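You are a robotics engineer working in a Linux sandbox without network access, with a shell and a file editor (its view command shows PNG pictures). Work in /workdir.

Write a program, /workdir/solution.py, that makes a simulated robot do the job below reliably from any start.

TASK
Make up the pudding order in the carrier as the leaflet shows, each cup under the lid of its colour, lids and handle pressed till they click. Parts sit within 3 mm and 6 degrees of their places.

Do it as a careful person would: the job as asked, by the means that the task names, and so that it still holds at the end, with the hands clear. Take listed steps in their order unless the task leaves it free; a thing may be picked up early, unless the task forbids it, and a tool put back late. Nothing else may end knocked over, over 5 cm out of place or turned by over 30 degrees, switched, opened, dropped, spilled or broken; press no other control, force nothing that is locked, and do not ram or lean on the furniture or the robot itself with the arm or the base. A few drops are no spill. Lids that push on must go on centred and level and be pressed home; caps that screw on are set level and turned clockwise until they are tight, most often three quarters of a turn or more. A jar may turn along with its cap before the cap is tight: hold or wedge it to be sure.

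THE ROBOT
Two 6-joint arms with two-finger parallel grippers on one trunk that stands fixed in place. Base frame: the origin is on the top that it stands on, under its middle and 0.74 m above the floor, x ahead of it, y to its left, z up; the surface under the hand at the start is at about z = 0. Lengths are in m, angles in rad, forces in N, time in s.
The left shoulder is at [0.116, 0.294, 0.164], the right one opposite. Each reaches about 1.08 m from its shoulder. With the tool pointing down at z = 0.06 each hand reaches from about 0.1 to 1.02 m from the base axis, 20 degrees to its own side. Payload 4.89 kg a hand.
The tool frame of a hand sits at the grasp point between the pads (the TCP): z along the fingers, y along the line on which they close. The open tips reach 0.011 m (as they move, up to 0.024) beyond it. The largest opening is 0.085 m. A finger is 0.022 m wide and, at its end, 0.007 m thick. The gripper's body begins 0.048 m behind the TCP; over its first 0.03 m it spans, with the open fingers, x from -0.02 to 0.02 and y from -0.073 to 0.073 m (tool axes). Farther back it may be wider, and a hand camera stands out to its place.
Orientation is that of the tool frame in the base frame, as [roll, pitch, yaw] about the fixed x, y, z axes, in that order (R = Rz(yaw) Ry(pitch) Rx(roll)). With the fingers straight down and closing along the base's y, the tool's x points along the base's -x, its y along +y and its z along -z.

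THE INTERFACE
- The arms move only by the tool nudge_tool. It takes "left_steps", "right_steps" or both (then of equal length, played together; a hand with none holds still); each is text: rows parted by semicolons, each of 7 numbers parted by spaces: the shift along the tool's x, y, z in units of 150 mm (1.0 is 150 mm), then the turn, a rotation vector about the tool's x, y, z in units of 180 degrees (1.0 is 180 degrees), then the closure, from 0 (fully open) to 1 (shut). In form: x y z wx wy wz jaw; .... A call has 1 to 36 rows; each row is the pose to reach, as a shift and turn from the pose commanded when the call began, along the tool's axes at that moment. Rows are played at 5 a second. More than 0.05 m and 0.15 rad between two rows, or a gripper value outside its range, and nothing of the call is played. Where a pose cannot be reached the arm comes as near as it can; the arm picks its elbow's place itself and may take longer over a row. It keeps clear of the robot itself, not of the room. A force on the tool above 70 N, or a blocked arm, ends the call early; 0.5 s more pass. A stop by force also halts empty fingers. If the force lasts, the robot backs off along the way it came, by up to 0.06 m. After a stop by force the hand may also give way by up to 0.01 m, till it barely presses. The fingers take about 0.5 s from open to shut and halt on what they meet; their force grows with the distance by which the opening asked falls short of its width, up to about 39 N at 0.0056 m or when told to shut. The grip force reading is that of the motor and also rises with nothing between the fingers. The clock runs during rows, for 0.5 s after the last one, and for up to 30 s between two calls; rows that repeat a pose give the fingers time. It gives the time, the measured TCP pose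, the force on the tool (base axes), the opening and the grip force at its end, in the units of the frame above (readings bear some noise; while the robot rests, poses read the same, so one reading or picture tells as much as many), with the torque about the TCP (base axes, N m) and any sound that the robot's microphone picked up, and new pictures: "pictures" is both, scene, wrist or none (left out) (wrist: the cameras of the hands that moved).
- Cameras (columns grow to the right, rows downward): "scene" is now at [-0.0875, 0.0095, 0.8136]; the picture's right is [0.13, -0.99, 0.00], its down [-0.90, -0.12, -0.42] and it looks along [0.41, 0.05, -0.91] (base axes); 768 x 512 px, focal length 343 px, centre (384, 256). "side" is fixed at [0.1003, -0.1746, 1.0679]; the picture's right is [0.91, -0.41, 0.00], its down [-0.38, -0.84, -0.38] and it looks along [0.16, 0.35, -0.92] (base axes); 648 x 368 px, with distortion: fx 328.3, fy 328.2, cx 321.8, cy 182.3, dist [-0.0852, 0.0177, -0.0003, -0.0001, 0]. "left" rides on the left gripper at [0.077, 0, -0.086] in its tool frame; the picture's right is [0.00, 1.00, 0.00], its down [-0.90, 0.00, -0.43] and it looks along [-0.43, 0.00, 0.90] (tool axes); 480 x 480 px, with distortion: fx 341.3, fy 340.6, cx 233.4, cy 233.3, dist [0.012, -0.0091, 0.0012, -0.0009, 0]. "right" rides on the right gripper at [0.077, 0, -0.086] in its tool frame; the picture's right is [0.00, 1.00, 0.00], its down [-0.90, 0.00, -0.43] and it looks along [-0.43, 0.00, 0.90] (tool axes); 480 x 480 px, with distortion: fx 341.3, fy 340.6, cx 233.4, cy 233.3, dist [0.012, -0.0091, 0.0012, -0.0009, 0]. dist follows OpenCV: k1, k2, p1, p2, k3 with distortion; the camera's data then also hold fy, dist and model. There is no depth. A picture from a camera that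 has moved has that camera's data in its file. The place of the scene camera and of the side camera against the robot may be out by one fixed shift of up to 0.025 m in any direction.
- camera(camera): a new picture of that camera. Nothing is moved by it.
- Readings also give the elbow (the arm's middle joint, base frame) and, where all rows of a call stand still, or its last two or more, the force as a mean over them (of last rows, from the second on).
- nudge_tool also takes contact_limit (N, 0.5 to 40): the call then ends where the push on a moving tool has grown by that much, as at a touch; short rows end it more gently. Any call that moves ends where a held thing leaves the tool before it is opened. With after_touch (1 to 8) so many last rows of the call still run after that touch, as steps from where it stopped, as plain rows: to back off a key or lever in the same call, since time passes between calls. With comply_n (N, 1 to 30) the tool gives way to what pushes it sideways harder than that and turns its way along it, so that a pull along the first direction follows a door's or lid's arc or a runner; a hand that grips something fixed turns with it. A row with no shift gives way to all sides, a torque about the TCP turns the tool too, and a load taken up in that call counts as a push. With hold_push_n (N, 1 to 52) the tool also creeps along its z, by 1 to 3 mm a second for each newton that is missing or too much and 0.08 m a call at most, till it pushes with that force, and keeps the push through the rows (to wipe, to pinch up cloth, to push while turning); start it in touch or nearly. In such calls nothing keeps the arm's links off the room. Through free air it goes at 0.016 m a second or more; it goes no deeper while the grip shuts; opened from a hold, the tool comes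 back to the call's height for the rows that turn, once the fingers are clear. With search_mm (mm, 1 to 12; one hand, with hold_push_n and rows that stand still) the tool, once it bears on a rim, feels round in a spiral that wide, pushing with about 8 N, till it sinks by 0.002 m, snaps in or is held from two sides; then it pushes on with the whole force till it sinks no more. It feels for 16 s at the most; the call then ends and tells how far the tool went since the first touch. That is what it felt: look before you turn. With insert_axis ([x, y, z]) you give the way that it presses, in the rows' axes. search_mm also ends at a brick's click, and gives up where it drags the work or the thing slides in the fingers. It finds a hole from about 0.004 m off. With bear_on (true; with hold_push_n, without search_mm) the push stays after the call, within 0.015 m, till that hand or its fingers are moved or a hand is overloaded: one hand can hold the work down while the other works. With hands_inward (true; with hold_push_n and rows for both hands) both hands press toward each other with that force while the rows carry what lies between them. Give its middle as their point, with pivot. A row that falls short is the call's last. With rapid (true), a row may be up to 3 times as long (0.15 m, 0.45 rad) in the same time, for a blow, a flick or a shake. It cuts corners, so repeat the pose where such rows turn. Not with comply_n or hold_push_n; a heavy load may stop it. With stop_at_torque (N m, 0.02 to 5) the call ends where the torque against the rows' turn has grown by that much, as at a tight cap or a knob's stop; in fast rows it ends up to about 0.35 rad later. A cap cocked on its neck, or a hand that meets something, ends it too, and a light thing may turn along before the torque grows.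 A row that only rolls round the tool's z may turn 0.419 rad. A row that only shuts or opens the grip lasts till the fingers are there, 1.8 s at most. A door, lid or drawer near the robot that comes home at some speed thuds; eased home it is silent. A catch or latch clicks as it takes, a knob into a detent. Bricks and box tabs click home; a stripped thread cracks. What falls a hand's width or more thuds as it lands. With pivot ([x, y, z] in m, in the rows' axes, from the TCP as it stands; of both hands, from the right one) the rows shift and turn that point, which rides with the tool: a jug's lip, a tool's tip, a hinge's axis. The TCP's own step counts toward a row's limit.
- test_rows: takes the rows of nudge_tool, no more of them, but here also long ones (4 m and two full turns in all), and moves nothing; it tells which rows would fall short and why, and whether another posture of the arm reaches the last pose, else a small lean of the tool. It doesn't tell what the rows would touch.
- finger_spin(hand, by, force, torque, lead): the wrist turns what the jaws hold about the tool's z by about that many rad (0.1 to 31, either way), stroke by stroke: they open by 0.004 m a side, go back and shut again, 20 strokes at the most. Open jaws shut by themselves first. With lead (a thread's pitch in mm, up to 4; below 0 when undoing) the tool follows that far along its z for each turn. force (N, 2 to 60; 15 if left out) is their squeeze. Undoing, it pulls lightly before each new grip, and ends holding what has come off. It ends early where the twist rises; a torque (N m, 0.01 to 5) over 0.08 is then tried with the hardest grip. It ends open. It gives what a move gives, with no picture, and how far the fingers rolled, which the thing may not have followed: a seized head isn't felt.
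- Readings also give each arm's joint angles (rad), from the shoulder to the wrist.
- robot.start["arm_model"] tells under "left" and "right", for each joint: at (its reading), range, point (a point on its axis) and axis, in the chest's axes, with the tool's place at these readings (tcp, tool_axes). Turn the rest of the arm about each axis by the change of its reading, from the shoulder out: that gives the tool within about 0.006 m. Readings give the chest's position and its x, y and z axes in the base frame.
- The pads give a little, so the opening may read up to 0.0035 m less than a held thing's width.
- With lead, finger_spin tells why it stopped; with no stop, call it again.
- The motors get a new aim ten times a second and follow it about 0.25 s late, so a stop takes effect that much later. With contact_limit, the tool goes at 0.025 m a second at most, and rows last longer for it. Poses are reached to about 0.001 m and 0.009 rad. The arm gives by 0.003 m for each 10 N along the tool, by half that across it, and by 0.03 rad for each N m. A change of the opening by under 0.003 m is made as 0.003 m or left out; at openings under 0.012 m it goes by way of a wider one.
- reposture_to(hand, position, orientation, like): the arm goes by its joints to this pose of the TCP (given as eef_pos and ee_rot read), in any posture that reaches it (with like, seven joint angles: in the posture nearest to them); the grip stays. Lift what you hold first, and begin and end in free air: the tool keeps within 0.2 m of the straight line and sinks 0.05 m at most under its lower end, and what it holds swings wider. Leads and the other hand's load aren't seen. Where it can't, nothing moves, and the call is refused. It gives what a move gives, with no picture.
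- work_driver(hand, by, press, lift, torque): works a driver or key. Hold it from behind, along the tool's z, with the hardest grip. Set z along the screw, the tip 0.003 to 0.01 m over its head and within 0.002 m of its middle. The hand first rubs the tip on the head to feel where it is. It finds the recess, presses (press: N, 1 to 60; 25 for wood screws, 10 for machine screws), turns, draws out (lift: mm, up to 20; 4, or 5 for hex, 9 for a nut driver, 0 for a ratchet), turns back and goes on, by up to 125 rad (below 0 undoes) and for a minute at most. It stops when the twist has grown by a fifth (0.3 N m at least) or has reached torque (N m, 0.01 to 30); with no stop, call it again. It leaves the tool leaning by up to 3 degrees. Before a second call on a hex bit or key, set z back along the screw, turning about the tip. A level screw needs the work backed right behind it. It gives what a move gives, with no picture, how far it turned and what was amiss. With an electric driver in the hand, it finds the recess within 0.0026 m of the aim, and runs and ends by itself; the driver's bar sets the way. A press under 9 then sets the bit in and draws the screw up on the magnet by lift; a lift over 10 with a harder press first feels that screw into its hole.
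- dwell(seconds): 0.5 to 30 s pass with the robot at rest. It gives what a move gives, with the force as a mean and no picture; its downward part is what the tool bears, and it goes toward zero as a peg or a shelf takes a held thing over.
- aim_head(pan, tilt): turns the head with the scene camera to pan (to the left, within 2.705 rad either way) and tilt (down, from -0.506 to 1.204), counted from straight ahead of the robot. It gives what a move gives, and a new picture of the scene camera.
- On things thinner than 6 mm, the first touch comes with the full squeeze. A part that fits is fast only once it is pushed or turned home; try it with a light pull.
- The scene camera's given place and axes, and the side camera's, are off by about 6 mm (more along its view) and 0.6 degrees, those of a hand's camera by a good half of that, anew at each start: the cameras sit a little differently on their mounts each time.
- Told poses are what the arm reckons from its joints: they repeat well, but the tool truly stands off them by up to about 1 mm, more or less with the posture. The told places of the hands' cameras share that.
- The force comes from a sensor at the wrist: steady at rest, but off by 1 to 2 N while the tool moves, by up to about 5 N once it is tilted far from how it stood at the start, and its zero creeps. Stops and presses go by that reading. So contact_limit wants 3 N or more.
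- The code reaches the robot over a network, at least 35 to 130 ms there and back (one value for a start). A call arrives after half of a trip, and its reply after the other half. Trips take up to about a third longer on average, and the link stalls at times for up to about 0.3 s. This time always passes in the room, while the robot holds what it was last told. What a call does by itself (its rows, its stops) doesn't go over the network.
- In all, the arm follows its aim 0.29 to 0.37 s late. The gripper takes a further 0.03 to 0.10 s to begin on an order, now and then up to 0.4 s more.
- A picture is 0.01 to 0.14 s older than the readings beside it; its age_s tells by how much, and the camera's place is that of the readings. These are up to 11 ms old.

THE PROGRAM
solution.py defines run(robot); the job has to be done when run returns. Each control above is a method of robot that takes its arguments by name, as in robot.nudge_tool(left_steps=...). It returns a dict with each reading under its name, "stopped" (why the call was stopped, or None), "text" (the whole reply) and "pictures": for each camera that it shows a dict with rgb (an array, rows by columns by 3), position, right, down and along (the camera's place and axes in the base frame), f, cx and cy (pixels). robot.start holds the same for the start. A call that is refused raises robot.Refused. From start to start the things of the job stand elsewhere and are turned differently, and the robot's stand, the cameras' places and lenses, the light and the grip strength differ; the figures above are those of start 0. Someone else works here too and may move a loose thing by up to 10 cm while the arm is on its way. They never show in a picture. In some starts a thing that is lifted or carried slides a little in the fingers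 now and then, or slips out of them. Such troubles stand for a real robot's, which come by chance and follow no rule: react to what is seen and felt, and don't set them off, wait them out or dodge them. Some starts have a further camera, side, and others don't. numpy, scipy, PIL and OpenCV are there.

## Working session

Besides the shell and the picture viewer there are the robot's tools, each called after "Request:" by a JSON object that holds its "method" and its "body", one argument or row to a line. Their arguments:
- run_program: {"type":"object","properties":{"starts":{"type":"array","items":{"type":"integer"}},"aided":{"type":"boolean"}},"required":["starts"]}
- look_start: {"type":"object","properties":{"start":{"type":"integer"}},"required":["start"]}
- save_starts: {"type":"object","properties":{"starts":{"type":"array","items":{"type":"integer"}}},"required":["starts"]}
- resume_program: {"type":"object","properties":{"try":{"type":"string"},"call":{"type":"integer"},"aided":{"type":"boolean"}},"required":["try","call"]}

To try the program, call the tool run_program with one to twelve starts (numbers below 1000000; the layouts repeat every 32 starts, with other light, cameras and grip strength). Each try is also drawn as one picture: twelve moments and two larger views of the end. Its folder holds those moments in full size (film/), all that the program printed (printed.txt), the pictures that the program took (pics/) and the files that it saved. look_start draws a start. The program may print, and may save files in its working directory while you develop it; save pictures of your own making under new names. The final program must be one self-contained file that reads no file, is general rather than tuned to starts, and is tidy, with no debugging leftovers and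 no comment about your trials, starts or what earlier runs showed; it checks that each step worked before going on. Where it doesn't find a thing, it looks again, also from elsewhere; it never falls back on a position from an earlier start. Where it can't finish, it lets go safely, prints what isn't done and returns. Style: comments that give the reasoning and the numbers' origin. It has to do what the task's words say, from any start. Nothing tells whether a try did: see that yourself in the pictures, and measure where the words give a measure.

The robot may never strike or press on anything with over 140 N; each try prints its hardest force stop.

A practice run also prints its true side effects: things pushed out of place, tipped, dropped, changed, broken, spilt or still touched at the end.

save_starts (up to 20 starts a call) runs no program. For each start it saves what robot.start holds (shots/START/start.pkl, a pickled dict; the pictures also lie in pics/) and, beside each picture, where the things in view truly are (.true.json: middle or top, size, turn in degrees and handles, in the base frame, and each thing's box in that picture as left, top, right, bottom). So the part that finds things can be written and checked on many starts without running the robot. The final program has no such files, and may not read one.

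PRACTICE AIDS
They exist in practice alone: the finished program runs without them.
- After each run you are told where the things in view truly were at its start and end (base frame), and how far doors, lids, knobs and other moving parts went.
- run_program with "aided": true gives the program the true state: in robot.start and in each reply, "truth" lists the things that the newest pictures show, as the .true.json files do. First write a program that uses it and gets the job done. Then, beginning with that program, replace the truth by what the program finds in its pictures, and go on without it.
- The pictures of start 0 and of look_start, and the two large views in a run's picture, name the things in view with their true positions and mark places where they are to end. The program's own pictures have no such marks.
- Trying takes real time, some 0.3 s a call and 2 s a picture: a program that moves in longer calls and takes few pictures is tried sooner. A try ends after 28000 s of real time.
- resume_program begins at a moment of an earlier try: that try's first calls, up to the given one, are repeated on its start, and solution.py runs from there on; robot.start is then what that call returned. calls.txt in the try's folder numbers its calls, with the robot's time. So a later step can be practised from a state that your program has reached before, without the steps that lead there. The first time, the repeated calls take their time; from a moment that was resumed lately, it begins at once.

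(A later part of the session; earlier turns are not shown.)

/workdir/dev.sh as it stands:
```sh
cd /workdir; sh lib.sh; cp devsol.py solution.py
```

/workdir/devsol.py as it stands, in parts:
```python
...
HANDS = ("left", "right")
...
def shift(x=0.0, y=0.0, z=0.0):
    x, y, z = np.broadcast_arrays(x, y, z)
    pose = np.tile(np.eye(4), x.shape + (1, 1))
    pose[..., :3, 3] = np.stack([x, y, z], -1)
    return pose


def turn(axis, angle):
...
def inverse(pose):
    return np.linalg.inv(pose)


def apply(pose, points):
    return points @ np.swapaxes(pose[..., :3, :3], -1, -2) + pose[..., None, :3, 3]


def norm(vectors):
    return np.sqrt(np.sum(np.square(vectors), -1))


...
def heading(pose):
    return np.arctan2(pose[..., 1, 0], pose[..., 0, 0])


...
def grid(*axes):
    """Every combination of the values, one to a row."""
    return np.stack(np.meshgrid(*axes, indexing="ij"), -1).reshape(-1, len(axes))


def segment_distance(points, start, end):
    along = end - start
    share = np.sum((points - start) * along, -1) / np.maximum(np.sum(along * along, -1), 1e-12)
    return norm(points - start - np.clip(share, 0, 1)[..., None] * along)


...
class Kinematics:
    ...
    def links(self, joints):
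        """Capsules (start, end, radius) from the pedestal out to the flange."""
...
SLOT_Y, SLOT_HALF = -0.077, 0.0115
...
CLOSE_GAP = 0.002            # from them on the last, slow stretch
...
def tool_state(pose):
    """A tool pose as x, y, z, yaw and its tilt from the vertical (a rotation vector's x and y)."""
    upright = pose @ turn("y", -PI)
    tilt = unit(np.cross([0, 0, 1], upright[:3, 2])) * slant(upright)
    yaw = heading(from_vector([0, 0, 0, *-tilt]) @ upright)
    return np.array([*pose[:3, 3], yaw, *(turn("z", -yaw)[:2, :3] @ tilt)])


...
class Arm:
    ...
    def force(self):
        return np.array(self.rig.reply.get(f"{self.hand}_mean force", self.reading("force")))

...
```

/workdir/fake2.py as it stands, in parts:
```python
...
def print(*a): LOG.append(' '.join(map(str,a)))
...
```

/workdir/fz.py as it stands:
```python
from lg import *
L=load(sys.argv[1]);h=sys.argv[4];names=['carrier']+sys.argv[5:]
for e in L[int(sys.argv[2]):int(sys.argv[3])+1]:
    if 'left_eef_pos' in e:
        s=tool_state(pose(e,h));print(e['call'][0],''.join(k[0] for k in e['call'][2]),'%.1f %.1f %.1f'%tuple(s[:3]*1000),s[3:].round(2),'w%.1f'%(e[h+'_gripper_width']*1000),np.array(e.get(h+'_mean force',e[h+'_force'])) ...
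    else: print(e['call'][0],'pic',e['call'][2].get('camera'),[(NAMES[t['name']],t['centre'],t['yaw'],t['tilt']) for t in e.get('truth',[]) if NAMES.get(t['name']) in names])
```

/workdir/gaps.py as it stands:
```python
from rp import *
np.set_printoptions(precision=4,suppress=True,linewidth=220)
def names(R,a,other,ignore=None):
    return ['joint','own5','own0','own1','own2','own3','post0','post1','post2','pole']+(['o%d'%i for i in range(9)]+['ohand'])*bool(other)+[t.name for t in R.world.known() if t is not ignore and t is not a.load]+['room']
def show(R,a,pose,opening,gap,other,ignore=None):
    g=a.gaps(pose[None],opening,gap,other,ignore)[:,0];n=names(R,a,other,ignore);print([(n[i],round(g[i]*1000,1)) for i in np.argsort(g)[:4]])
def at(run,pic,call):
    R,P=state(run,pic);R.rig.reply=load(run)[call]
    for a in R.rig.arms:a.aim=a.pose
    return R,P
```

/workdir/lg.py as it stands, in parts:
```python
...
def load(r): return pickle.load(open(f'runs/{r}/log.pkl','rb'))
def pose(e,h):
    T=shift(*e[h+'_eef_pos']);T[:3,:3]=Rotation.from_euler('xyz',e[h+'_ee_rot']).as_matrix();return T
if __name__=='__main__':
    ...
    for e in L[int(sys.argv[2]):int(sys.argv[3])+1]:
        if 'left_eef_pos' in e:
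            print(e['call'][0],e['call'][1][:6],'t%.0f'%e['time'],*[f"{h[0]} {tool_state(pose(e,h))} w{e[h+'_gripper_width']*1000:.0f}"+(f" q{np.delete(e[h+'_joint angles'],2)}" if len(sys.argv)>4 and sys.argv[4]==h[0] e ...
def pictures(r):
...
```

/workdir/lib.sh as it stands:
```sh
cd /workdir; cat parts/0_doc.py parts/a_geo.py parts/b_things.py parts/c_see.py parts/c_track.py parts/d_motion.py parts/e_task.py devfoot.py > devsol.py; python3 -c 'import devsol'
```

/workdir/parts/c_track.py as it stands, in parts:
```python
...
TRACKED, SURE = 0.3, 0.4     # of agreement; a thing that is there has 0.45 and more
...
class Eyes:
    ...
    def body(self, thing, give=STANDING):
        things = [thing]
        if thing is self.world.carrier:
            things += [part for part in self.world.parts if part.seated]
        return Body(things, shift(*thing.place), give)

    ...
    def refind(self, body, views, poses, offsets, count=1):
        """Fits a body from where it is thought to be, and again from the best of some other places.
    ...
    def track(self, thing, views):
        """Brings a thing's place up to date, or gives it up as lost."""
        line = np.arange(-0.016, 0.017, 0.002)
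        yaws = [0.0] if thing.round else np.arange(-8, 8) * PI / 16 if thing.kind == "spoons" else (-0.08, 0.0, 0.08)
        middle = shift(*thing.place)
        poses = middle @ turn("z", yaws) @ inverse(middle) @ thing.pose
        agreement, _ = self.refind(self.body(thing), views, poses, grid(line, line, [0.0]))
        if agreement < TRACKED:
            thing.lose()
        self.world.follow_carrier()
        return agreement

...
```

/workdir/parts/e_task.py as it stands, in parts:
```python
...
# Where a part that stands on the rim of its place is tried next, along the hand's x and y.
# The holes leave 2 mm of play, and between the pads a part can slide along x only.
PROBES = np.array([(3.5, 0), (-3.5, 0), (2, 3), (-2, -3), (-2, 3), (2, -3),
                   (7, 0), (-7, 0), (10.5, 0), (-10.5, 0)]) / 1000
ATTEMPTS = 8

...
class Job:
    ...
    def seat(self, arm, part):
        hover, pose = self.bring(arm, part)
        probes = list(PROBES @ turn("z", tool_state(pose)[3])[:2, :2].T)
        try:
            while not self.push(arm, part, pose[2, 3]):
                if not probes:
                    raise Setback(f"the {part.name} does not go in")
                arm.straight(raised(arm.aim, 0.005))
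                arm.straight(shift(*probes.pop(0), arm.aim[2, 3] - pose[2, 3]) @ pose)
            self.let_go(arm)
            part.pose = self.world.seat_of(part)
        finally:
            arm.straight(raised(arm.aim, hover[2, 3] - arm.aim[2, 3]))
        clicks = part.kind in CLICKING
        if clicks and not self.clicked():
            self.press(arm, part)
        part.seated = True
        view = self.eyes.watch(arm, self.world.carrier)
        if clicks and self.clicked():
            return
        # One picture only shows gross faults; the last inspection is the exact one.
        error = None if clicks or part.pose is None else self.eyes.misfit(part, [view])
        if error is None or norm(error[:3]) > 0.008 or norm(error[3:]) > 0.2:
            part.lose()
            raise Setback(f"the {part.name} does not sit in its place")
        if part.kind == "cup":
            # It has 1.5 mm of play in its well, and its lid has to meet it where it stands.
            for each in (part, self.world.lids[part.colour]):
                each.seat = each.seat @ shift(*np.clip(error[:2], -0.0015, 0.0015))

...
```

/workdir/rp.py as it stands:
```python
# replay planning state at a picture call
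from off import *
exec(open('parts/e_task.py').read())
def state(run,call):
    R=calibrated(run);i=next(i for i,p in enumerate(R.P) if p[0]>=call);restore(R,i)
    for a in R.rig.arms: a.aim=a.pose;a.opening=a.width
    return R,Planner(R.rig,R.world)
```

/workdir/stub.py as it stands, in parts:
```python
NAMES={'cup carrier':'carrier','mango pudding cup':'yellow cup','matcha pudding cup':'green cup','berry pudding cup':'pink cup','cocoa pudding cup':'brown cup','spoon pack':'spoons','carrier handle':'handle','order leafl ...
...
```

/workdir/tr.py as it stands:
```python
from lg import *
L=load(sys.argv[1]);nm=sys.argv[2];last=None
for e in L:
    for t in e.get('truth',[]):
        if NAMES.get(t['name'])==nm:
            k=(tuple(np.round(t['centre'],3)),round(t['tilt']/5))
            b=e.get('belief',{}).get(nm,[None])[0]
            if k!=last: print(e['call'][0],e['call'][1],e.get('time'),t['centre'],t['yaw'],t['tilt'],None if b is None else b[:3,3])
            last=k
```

```bash
cd /workdir && python3 - <<'E'
def sub(f,a,b):
    s=open(f).read(); assert s.count(a)==1,(f,a,s.count(a)); open(f,'w').write(s.replace(a,b))
f='parts/c_track.py'
sub(f,'''        middle = shift(*thing.place)
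        poses = middle @ turn("z", yaws) @ inverse(middle) @ thing.pose
        agreement, _ = self.refind(self.body(thing), views, poses, grid(line, line, [0.0]))
        if agreement < TRACKED:
''','''        before, middle = thing.pose, shift(*thing.place)
        poses = middle @ turn("z", yaws) @ inverse(middle) @ before
        agreement, _ = self.refind(self.body(thing), views, poses, grid(line, line, [0.0]))
        if thing.round:      # its turn about its own axis does not show, and a planned grasp must not follow it
            thing.pose = thing.pose @ turn("z", -heading(inverse(before) @ thing.pose))
        if agreement < TRACKED:
''')
E
python3 tr.py 018_start148 "yellow cup" | cut -c1-100; python3 fz.py 018_start148 108 150 right "yellow cup" | cut -c1-170
```

```text
0 start 0.0 [0.13, 0.14, 0.03] -49.0 0 None
59 nudge_tool 138.7 [0.13, 0.14, 0.12] -49.0 0 None
60 nudge_tool 139.8 [0.13, 0.141, 0.119] -49.0 0 None
61 nudge_tool 143.6 [0.191, 0.118, 0.027] -84.0 82 None
114 nudge_tool 266.5 [0.192, 0.117, 0.027] -83.0 82 None
115 nudge_tool 268.4 [0.135, 0.114, 0.078] -70.0 48 None
116 nudge_tool 269.5 [0.136, 0.113, 0.079] -70.0 48 None
117 nudge_tool 275.3 [0.314, 0.095, 0.106] 93.0 13 None
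118 nudge_tool 278.1 [0.392, 0.1, 0.123] 148.0 35 None
120 nudge_tool 280.2 [0.394, 0.1, 0.08] 148.0 35 None
121 nudge_tool 281.3 [0.393, 0.1, 0.08] 148.0 35 None
123 nudge_tool 283.4 [0.393, 0.1, 0.124] 147.0 35 None
124 nudge_tool 286.1 [0.376, 0.089, 0.131] 154.0 8 None
126 nudge_tool 288.0 [0.376, 0.088, 0.087] 155.0 8 None
128 nudge_tool 289.7 [0.375, 0.088, 0.087] 155.0 8 None
129 nudge_tool 293.1 [0.375, 0.088, 0.06] 155.0 8 None
130 nudge_tool 294.4 [0.376, 0.088, 0.059] 155.0 8 None
131 nudge_tool 295.6 [0.375, 0.088, 0.059] 155.0 9 None
132 nudge_tool 297.6 [0.372, 0.089, 0.057] 155.0 10 None
134 nudge_tool 300.2 [0.379, 0.096, 0.046] 148.0 31 None
181 nudge_tool 410.4 [0.378, 0.096, 0.046] 149.0 31 None
182 nudge_tool 412.3 [0.403, 0.127, 0.116] 149.0 31 None
183 nudge_tool 414.6 [0.374, 0.091, 0.118] 144.0 0 None
185 nudge_tool 416.5 [0.374, 0.091, 0.076] 144.0 0 None
186 nudge_tool 417.6 [0.373, 0.091, 0.076] 144.0 0 None
188 nudge_tool 419.4 [0.374, 0.09, 0.075] 144.0 0 None
189 nudge_tool 420.5 [0.374, 0.091, 0.076] 144.0 0 None
190 nudge_tool 424.6 [0.374, 0.091, 0.034] 144.0 0 None
192 nudge_tool 426.9 [0.374, 0.091, 0.035] 144.0 0 None
193 nudge_tool 428.4 [0.374, 0.091, 0.034] 144.0 0 None
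495 nudge_tool 975.5 [0.374, 0.092, 0.034] 144.0 0 None
512 nudge_tool 998.3 [0.375, 0.091, 0.034] 145.0 0 None
730 nudge_tool 1460.9 [0.375, 0.092, 0.034] 145.0 0 None
735 nudge_tool 1467.2 [0.375, 0.093, 0.034] 145.0 0 None
108  383.2 -179.8 420.5 [0.3 0.  0.7] w85.3 [-2. -0.  2.]  
109  383.2 -179.8 420.5 [0.3 0.  0.7] w85.3 [-1. -1.  2.]  
110 pic left [('carrier', [0.337, 0.042, 0.015], -88.0, 0), ('yellow cup', [0.191, 0.118, 0.027], -84.0, 82)]
111  383.2 -179.8 420.5 [0.3 0.  0.7] w85.3 [-1. -0.  2.]  
112  383.2 -179.8 420.5 [0.3 0.  0.7] w85.3 [-1. -1.  2.]  
113 c 383.2 -179.8 420.5 [0.3 0.  0.7] w85.3 [-1. -1.  2.]  
114  383.2 -179.8 420.5 [0.3 0.  0.7] w85.3 [-1. -1.  2.]  
115  383.1 -179.7 420.5 [0.3 0.  0.7] w85.3 [-1. -0.  2.]  
116  383.2 -179.8 420.5 [0.3 0.  0.7] w85.3 [-1. -1.  2.]  
117  383.2 -179.8 420.5 [0.3 0.  0.7] w85.3 [-1. -1.  2.]  
118  383.2 -179.8 420.5 [0.3 0.  0.7] w85.3 [-1. -1.  2.]  
119 pic left [('carrier', [0.337, 0.042, 0.015], -88.0, 0), ('yellow cup', [0.392, 0.1, 0.123], 148.0, 35)]
120  383.2 -179.8 420.5 [0.3 0.  0.7] w85.3 [-1. -1.  2.]  
121  383.2 -179.8 420.5 [0.3 0.  0.7] w85.3 [-1. -0.  2.]  
122 pic left [('carrier', [0.337, 0.042, 0.015], -88.0, 0), ('yellow cup', [0.393, 0.1, 0.08], 148.0, 35)]
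123  383.2 -179.7 420.5 [0.3 0.  0.7] w85.3 [-1. -1.  2.]  
124  383.2 -179.7 420.5 [0.3 0.  0.7] w85.3 [-1. -1.  2.]  
125 pic left [('carrier', [0.337, 0.042, 0.015], -88.0, 0), ('yellow cup', [0.376, 0.089, 0.131], 154.0, 8)]
126  383.2 -179.8 420.5 [0.3 0.  0.7] w85.3 [-1. -1.  2.]  
127 pic left [('carrier', [0.337, 0.042, 0.015], -88.0, 0), ('yellow cup', [0.376, 0.088, 0.087], 155.0, 8)]
128  383.2 -179.8 420.5 [0.3 0.  0.7] w85.3 [-1. -1.  2.]  
129 c 383.2 -179.8 420.5 [0.3 0.  0.7] w85.3 [-1. -1.  2.]  ): the force on the to
130  383.2 -179.8 420.5 [0.3 0.  0.7] w85.3 [-1. -1.  2.]  
131  383.2 -179.8 420.5 [0.3 0.  0.7] w85.3 [-1. -1.  2.]  
132  383.2 -179.8 420.5 [0.3 0.  0.7] w85.3 [-1. -1.  2.]  
133  383.2 -179.8 420.5 [0.3 0.  0.7] w85.3 [-1. -1.  2.]  
134  383.2 -179.8 420.5 [0.3 0.  0.7] w85.3 [-1. -1.  2.]  
135  383.2 -179.7 420.5 [0.3 0.  0.7] w85.3 [-2. -0.  2.]  
136  383.2 -179.8 420.5 [0.3 0.  0.7] w85.3 [-1. -0.  2.]  
137 pic left [('carrier', [0.331, 0.042, 0.015], -87.0, 0), ('yellow cup', [0.379, 0.096, 0.046], 149.0, 31)]
138  383.2 -179.7 420.5 [0.3 0.  0.7] w85.3 [-1. -0.  2.]  
139  449.1 -628.1 419.8 [-0.8 -0.  -0. ] w85.3 [-0.  0.  1.]  
140  449.1 -628.0 419.9 [-0.8 -0.  -0. ] w85.3 [0. 0. 1.]  
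141 pic left [('carrier', [0.331, 0.042, 0.015], -87.0, 0), ('yellow cup', [0.379, 0.096, 0.046], 149.0, 31)]
142  449.2 -628.0 419.9 [-0.8 -0.  -0. ] w85.3 [0. 0. 1.]  
143 pic left [('carrier', [0.331, 0.042, 0.015], -87.0, 0), ('yellow cup', [0.379, 0.096, 0.046], 149.0, 31)]
144  449.2 -628.0 419.9 [-0.8 -0.  -0. ] w85.3 [0. 0. 1.]  
145 pic left [('carrier', [0.331, 0.042, 0.015], -87.0, 0), ('yellow cup', [0.379, 0.096, 0.046], 149.0, 31)]
146  362.0 -186.0 450.8 [ 0.2  -0.51  0.36] w85.3 [-2.  0.  2.]  
147 pic right [('carrier', [0.331, 0.042, 0.015], -87.0, 0), ('yellow cup', [0.379, 0.096, 0.046], 149.0, 31)]
148  364.9 -185.3 450.4 [0.4  0.51 0.36] w85.3 [ 0. -1.  2.]  
149 pic right [('carrier', [0.331, 0.042, 0.015], -87.0, 0), ('yellow cup', [0.379, 0.096, 0.046], 149.0, 31)]
150  383.3 -179.5 419.9 [ 0.3 -0.   0.7] w85.3 [-2. -0.  2.]  
```

```bash
cd /workdir && python3 - <<'E'
from lg import *
L=load('018_start148')
for e in L[440:522]:
    t={NAMES.get(t['name']):t for t in e.get('truth',[])}
    if 'left_eef_pos' in e and 'spoons' in t and t['spoons']['centre'][2]>.05:
        h=min(HANDS,key=lambda h:norm(np.subtract(e[h+'_eef_pos'],t['spoons']['centre'])));c=t['carrier'];seat=shift(*c['centre'][:2])@turn('z',np.radians(c['yaw']))@shift(0,SLOT_Y)
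        f=np.array(e.get(h+'_mean force',e[h+'_force']))
        if f[2]>3 or e['call'][0]<452: print(e['call'][0],h[0],tool_state(pose(e,h))[2:].round(3),'w%.1f'%(1000*e[h+'_gripper_width']),f.round(),(apply(inverse(seat),np.array([t['spoons']['centre']]))*1000).round(),t['spoons']['yaw']-c['yaw'],t['spoons']['tilt'])
E
```

```text
441 r [0.184 1.329 0.006 0.002] w13.7 [-0. -0. -0.] [[-366.   34.  134.]] -17.0 1
442 r [ 0.185  1.329 -0.002 -0.008] w13.7 [ 0. -0.  0.] [[-365.   33.  134.]] -17.0 0
443 r [ 0.183  1.623 -0.     0.002] w13.7 [-0.  0.  0.] [[  6.  -3. 133.]] 0.0 0
445 r [ 0.146  1.632 -0.001 -0.007] w13.7 [-0. -0.  1.] [[ 6. -3. 96.]] 1.0 0
446 r [ 0.147  1.624 -0.001  0.002] w13.7 [-1. -0.  1.] [[ 6. -2. 96.]] 0.0 0
448 r [ 0.147  1.624 -0.001  0.002] w13.7 [-1. -0.  0.] [[ 6. -2. 96.]] 0.0 0
449 r [ 0.125  1.624 -0.001  0.002] w13.7 [-0. -0.  1.] [[ 7. -2. 74.]] 0.0 0
450 r [ 0.125  1.624 -0.001  0.003] w13.7 [-1. -1.  6.] [[ 7. -1. 74.]] 0.0 1
451 r [ 0.125  1.624 -0.001  0.003] w13.7 [-2. -2. 11.] [[ 7. -1. 74.]] 0.0 1
456 r [ 0.125  1.624 -0.001  0.003] w13.7 [-1. -1.  6.] [[ 3. -2. 74.]] 0.0 1
457 r [ 0.124  1.624 -0.001  0.003] w13.7 [-2. -1. 11.] [[ 3. -2. 74.]] 0.0 1
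463 r [0.125 1.626 0.    0.002] w13.7 [-1. -1.  6.] [[10. -2. 74.]] 0.0 1
464 r [0.125 1.624 0.    0.003] w13.7 [-2. -1. 11.] [[10. -2. 74.]] 0.0 1
469 r [ 0.125  1.623 -0.001 -0.007] w13.7 [-1. -1.  6.] [[ 4. -5. 74.]] 0.0 0
470 r [ 0.124  1.625 -0.001 -0.007] w13.7 [-1. -2. 11.] [[ 4. -5. 74.]] 0.0 1
476 r [0.125 1.624 0.001 0.004] w13.7 [-1. -1.  6.] [[ 9.  0. 74.]] 0.0 1
477 r [0.125 1.624 0.001 0.004] w13.7 [-2. -2. 11.] [[ 8.  0. 74.]] 0.0 1
482 r [0.125 1.626 0.001 0.002] w13.7 [-0. -1.  6.] [[ 9. -6. 74.]] 0.0 1
483 r [0.125 1.625 0.002 0.002] w13.7 [-1. -2. 11.] [[ 9. -5. 74.]] 0.0 1
489 r [ 0.124  1.624 -0.002  0.004] w13.7 [-1. -1.  6.] [[ 4.  1. 74.]] 0.0 1
490 r [ 0.124  1.624 -0.002  0.004] w13.7 [-2. -1. 11.] [[ 4.  1. 74.]] 0.0 1
495 r [ 0.125  1.632  0.007 -0.005] w13.7 [-1. -2.  6.] [[-1. -3. 74.]] 0.0 1
496 r [ 0.124  1.632  0.007 -0.005] w13.7 [-1. -2. 11.] [[-1. -3. 74.]] 1.0 1
502 r [ 0.124  1.629 -0.002 -0.002] w13.7 [-1. -1.  6.] [[14. -2. 74.]] 0.0 1
503 r [ 0.124  1.629 -0.002 -0.002] w13.7 [-2. -2. 11.] [[14. -2. 74.]] 0.0 1
508 r [ 0.124  1.629 -0.001 -0.002] w13.7 [-0. -2.  6.] [[-3. -2. 74.]] 0.0 1
509 r [ 0.124  1.629 -0.001 -0.002] w13.7 [-1. -3. 11.] [[-3. -2. 74.]] 0.0 1
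515 r [0.124 1.629 0.001 0.005] w13.7 [-1. -1.  6.] [[17. -3. 74.]] 0.0 2
516 r [ 0.124  1.629 -0.001  0.007] w13.7 [-2. -2. 11.] [[17. -3. 74.]] 0.0 2
```

```bash
cd /workdir && python3 - <<'E'
def sub(f,a,b):
    s=open(f).read(); assert s.count(a)==1,(f,a,s.count(a)); open(f,'w').write(s.replace(a,b))
f='parts/e_task.py'
sub(f,'''# The holes leave 2 mm of play, and between the pads a part can slide along x only.
PROBES = np.array([(3.5, 0), (-3.5, 0), (2, 3), (-2, -3), (-2, 3), (2, -3),
                   (7, 0), (-7, 0), (10.5, 0), (-10.5, 0)]) / 1000
''','''# The holes leave 2 mm of play all round, and between the pads a part can slide along x only.
PROBES = sorted(((0.00175 * i, 0.003 * j) for i in range(-6, 7) for j in (-1, 0, 1) if (i + j) % 2 == 0),
                key=lambda probe: np.hypot(probe[0], 2 * probe[1]))[1:]
''')
sub(f,"list(PROBES @ turn(","list(np.array(PROBES) @ turn(")
E
python3 - <<'E'
from lg import *
L=load('018_start148')
for e in L[644:668]:
    t={NAMES.get(t['name']):t for t in e.get('truth',[])}.get('handle')
    if 'left_eef_pos' in e: print(e['call'][0],*[(h[0],tool_state(pose(e,h)).round(2).tolist(),round(1000*e[h+'_gripper_width'],1),np.round(e[h+'_force']).tolist()) for h in HANDS],t and (t['centre'],t['tilt']),(e.get('stopped') or '')[:60])
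    else: print(e['call'])
E
```

```text
644 ('l', [0.36, 0.29, 0.58, -0.0, -0.0, 0.0], 85.3, [-0.0, 0.0, -2.0]) ('r', [0.3, -0.16, 0.18, -0.52, -0.0, 1.57], 14.0, [-0.0, -2.0, 5.0]) ([0.28, -0.149, 0.17], 1) 
645 ('l', [0.28, -0.15, 0.3, -2.09, 0.01, -0.0], 33.1, [-0.0, 0.0, -2.0]) ('r', [0.3, -0.16, 0.18, -0.52, -0.0, 1.57], 14.0, [-0.0, -2.0, 5.0]) ([0.28, -0.149, 0.17], 1) 
(646, 'camera', {'camera': 'left'})
(647, 'camera', {'camera': 'right'})
648 ('l', [0.28, -0.15, 0.26, -2.09, 0.02, -0.0], 33.1, [-0.0, 0.0, -1.0]) ('r', [0.3, -0.16, 0.18, -0.52, -0.01, 1.57], 14.0, [-0.0, -2.0, 5.0]) ([0.28, -0.149, 0.17], 1) 
(649, 'camera', {'camera': 'left'})
(650, 'camera', {'camera': 'right'})
651 ('l', [0.28, -0.15, 0.26, -2.1, 0.02, -0.0], 33.1, [-0.0, 0.0, -1.0]) ('r', [0.3, -0.16, 0.18, -0.52, -0.0, 1.57], 14.0, [-0.0, -2.0, 4.0]) ([0.28, -0.149, 0.17], 1) 
652 ('l', [0.28, -0.15, 0.23, -2.1, 0.02, -0.0], 33.1, [-1.0, 1.0, -1.0]) ('r', [0.3, -0.16, 0.18, -0.52, -0.0, 1.57], 14.0, [-1.0, -2.0, 5.0]) ([0.28, -0.149, 0.17], 1) 
653 ('l', [0.28, -0.15, 0.23, -2.1, 0.02, -0.0], 15.8, [-2.0, 1.0, -0.0]) ('r', [0.3, -0.16, 0.18, -0.52, -0.0, 1.57], 14.0, [0.0, -3.0, 4.0]) ([0.281, -0.149, 0.17], 1) 
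654 ('l', [0.28, -0.15, 0.23, -2.1, 0.02, -0.0], 15.8, [-0.0, 0.0, -1.0]) ('r', [0.3, -0.16, 0.18, -0.52, -0.0, 1.57], 26.3, [-0.0, -2.0, 5.0]) ([0.281, -0.149, 0.17], 1) 
655 ('l', [0.28, -0.15, 0.23, -2.1, 0.02, -0.0], 15.8, [-1.0, 1.0, -1.0]) ('r', [0.32, -0.17, 0.18, -0.52, -0.0, 1.57], 26.3, [-0.0, -2.0, 5.0]) ([0.281, -0.149, 0.17], 1) 
(656, 'camera', {'camera': 'left'})
657 ('l', [0.28, -0.15, 0.23, -2.1, 0.02, -0.0], 15.8, [-1.0, 1.0, -1.0]) ('r', [0.45, -0.63, 0.42, -0.8, -0.0, 0.0], 26.3, [-0.0, -0.0, 0.0]) ([0.281, -0.149, 0.17], 1) 
658 ('l', [0.24, -0.16, 0.21, -1.04, -0.0, -0.01], 15.8, [-0.0, 0.0, -1.0]) ('r', [0.45, -0.63, 0.42, -0.8, -0.0, 0.0], 26.3, [-0.0, -0.0, 0.0]) ([0.24, -0.16, 0.149], 0) 
659 ('l', [0.24, -0.16, 0.18, -1.04, 0.0, -0.01], 4.7, [-1.0, 0.0, -2.0]) ('r', [0.45, -0.63, 0.42, -0.8, -0.0, 0.0], 26.3, [-1.0, 0.0, 1.0]) ([0.24, -0.155, 0.064], 5) stopped in row 14 (left hand): the held thing left the tool;
660 ('l', [0.24, -0.16, 0.21, -1.04, -0.0, -0.01], 4.7, [-0.0, 0.0, -2.0]) ('r', [0.45, -0.63, 0.42, -0.8, -0.0, 0.0], 26.3, [-1.0, 0.0, 0.0]) ([0.216, -0.077, 0.011], 92) 
661 ('l', [0.45, 0.63, 0.42, 0.8, 0.01, -0.01], 4.7, [-1.0, -0.0, -2.0]) ('r', [0.45, -0.63, 0.42, -0.8, -0.0, 0.0], 26.3, [-0.0, 0.0, 0.0]) ([0.216, -0.077, 0.011], 92) 
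662 ('l', [0.45, 0.63, 0.42, 0.8, 0.01, -0.01], 4.7, [-1.0, 0.0, -1.0]) ('r', [0.45, -0.63, 0.42, -0.8, -0.0, 0.0], 26.3, [-0.0, -0.0, 0.0]) ([0.216, -0.077, 0.011], 92) 
663 ('l', [0.36, 0.19, 0.45, -0.2, 0.51, 0.37], 85.3, [1.0, 1.0, -0.0]) ('r', [0.45, -0.63, 0.42, -0.8, -0.0, 0.0], 26.3, [-0.0, -0.0, 0.0]) ([0.216, -0.077, 0.011], 92) 
(664, 'camera', {'camera': 'left'})
665 ('l', [0.36, 0.19, 0.45, -0.41, -0.52, 0.36], 85.3, [-4.0, 2.0, -2.0]) ('r', [0.45, -0.63, 0.42, -0.8, -0.0, 0.0], 26.3, [-1.0, -0.0, 0.0]) ([0.216, -0.077, 0.011], 92) 
(666, 'camera', {'camera': 'left'})
667 ('l', [0.38, 0.18, 0.42, -0.29, -0.0, 0.7], 85.3, [-3.0, 1.0, -1.0]) ('r', [0.45, -0.63, 0.42, -0.8, -0.0, 0.0], 26.3, [-0.0, -0.0, 1.0]) ([0.216, -0.077, 0.011], 92) 
```

```bash
cd /workdir && python3 - <<'E'
from gaps import *
R,P=at('018_start148',650,654);l,r=R.rig.arms;h=R.by['handle']
for d in (0,.02,.04,.06):
    T=r.aim@shift(0,0,-d);show(R,r,T,.026,CLOSE_GAP,l.as_obstacle,h);show(R,l,l.aim,.016,CLOSE_GAP,(T,.026),h)
print(r.joints,l.joints)
L=load('018_start148');print(L[655]['right_eef_pos'],L[654]['right_eef_pos'],L[655]['right_joint angles'],L[655]['right_elbow'],L[655]['time'],L[654]['time'])
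R.rig.reply=L[655]
A,B=r.kinematics.links(r.joints),l.kinematics.links(l.joints)
M=np.array([[segment_distance(np.linspace(a[0],a[1],30),b[0],b[1]).min()-a[2]-b[2] for b in B] for a in A]);print((M*1000).round()[3:,3:])
E
```

```text
[('o8', np.float64(15.0)), ('ohand', np.float64(16.2)), ('o7', np.float64(24.1)), ('leaflet', np.float64(51.4))]
[('o4', np.float64(15.0)), ('ohand', np.float64(16.2)), ('o3', np.float64(26.8)), ('own5', np.float64(72.2))]
[('o8', np.float64(12.7)), ('ohand', np.float64(16.0)), ('o7', np.float64(21.3)), ('leaflet', np.float64(38.5))]
[('o4', np.float64(12.7)), ('ohand', np.float64(16.0)), ('o3', np.float64(24.6)), ('own5', np.float64(72.2))]
[('o8', np.float64(11.9)), ('o7', np.float64(19.9)), ('ohand', np.float64(26.2)), ('leaflet', np.float64(38.5))]
[('o4', np.float64(11.9)), ('o3', np.float64(23.8)), ('ohand', np.float64(26.1)), ('own5', np.float64(72.2))]
[('o8', np.float64(12.6)), ('o7', np.float64(19.8)), ('ohand', np.float64(28.7)), ('leaflet', np.float64(42.5))]
[('o4', np.float64(12.6)), ('o3', np.float64(24.3)), ('ohand', np.float64(43.3)), ('own5', np.float64(72.2))]
[0.016 0.408 1.934 0.777 1.038 0.007] [ 0.984  0.267  1.566  1.852  1.578 -1.119]
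[0.3195, -0.1713, 0.1796] [0.2983, -0.1593, 0.1796] [-0.012, 0.44, 0.0, 1.881, 0.757, 1.065, 0.007] [0.2412, -0.4149, 0.548] 1289.9 1288.6
[[479. 469. 221. 129.  59.  56.]
 [468. 459. 206. 127.  52.  44.]
 [616. 606. 344. 278. 190. 188.]
 [711. 696. 327. 325. 267. 228.]
 [708. 693. 323. 320. 261. 225.]
 [664. 676. 331. 328. 279. 217.]]
```

```bash
cd /workdir && sh dev.sh && cp -r parts old/parts_c6b
```

```text
(no output)
```

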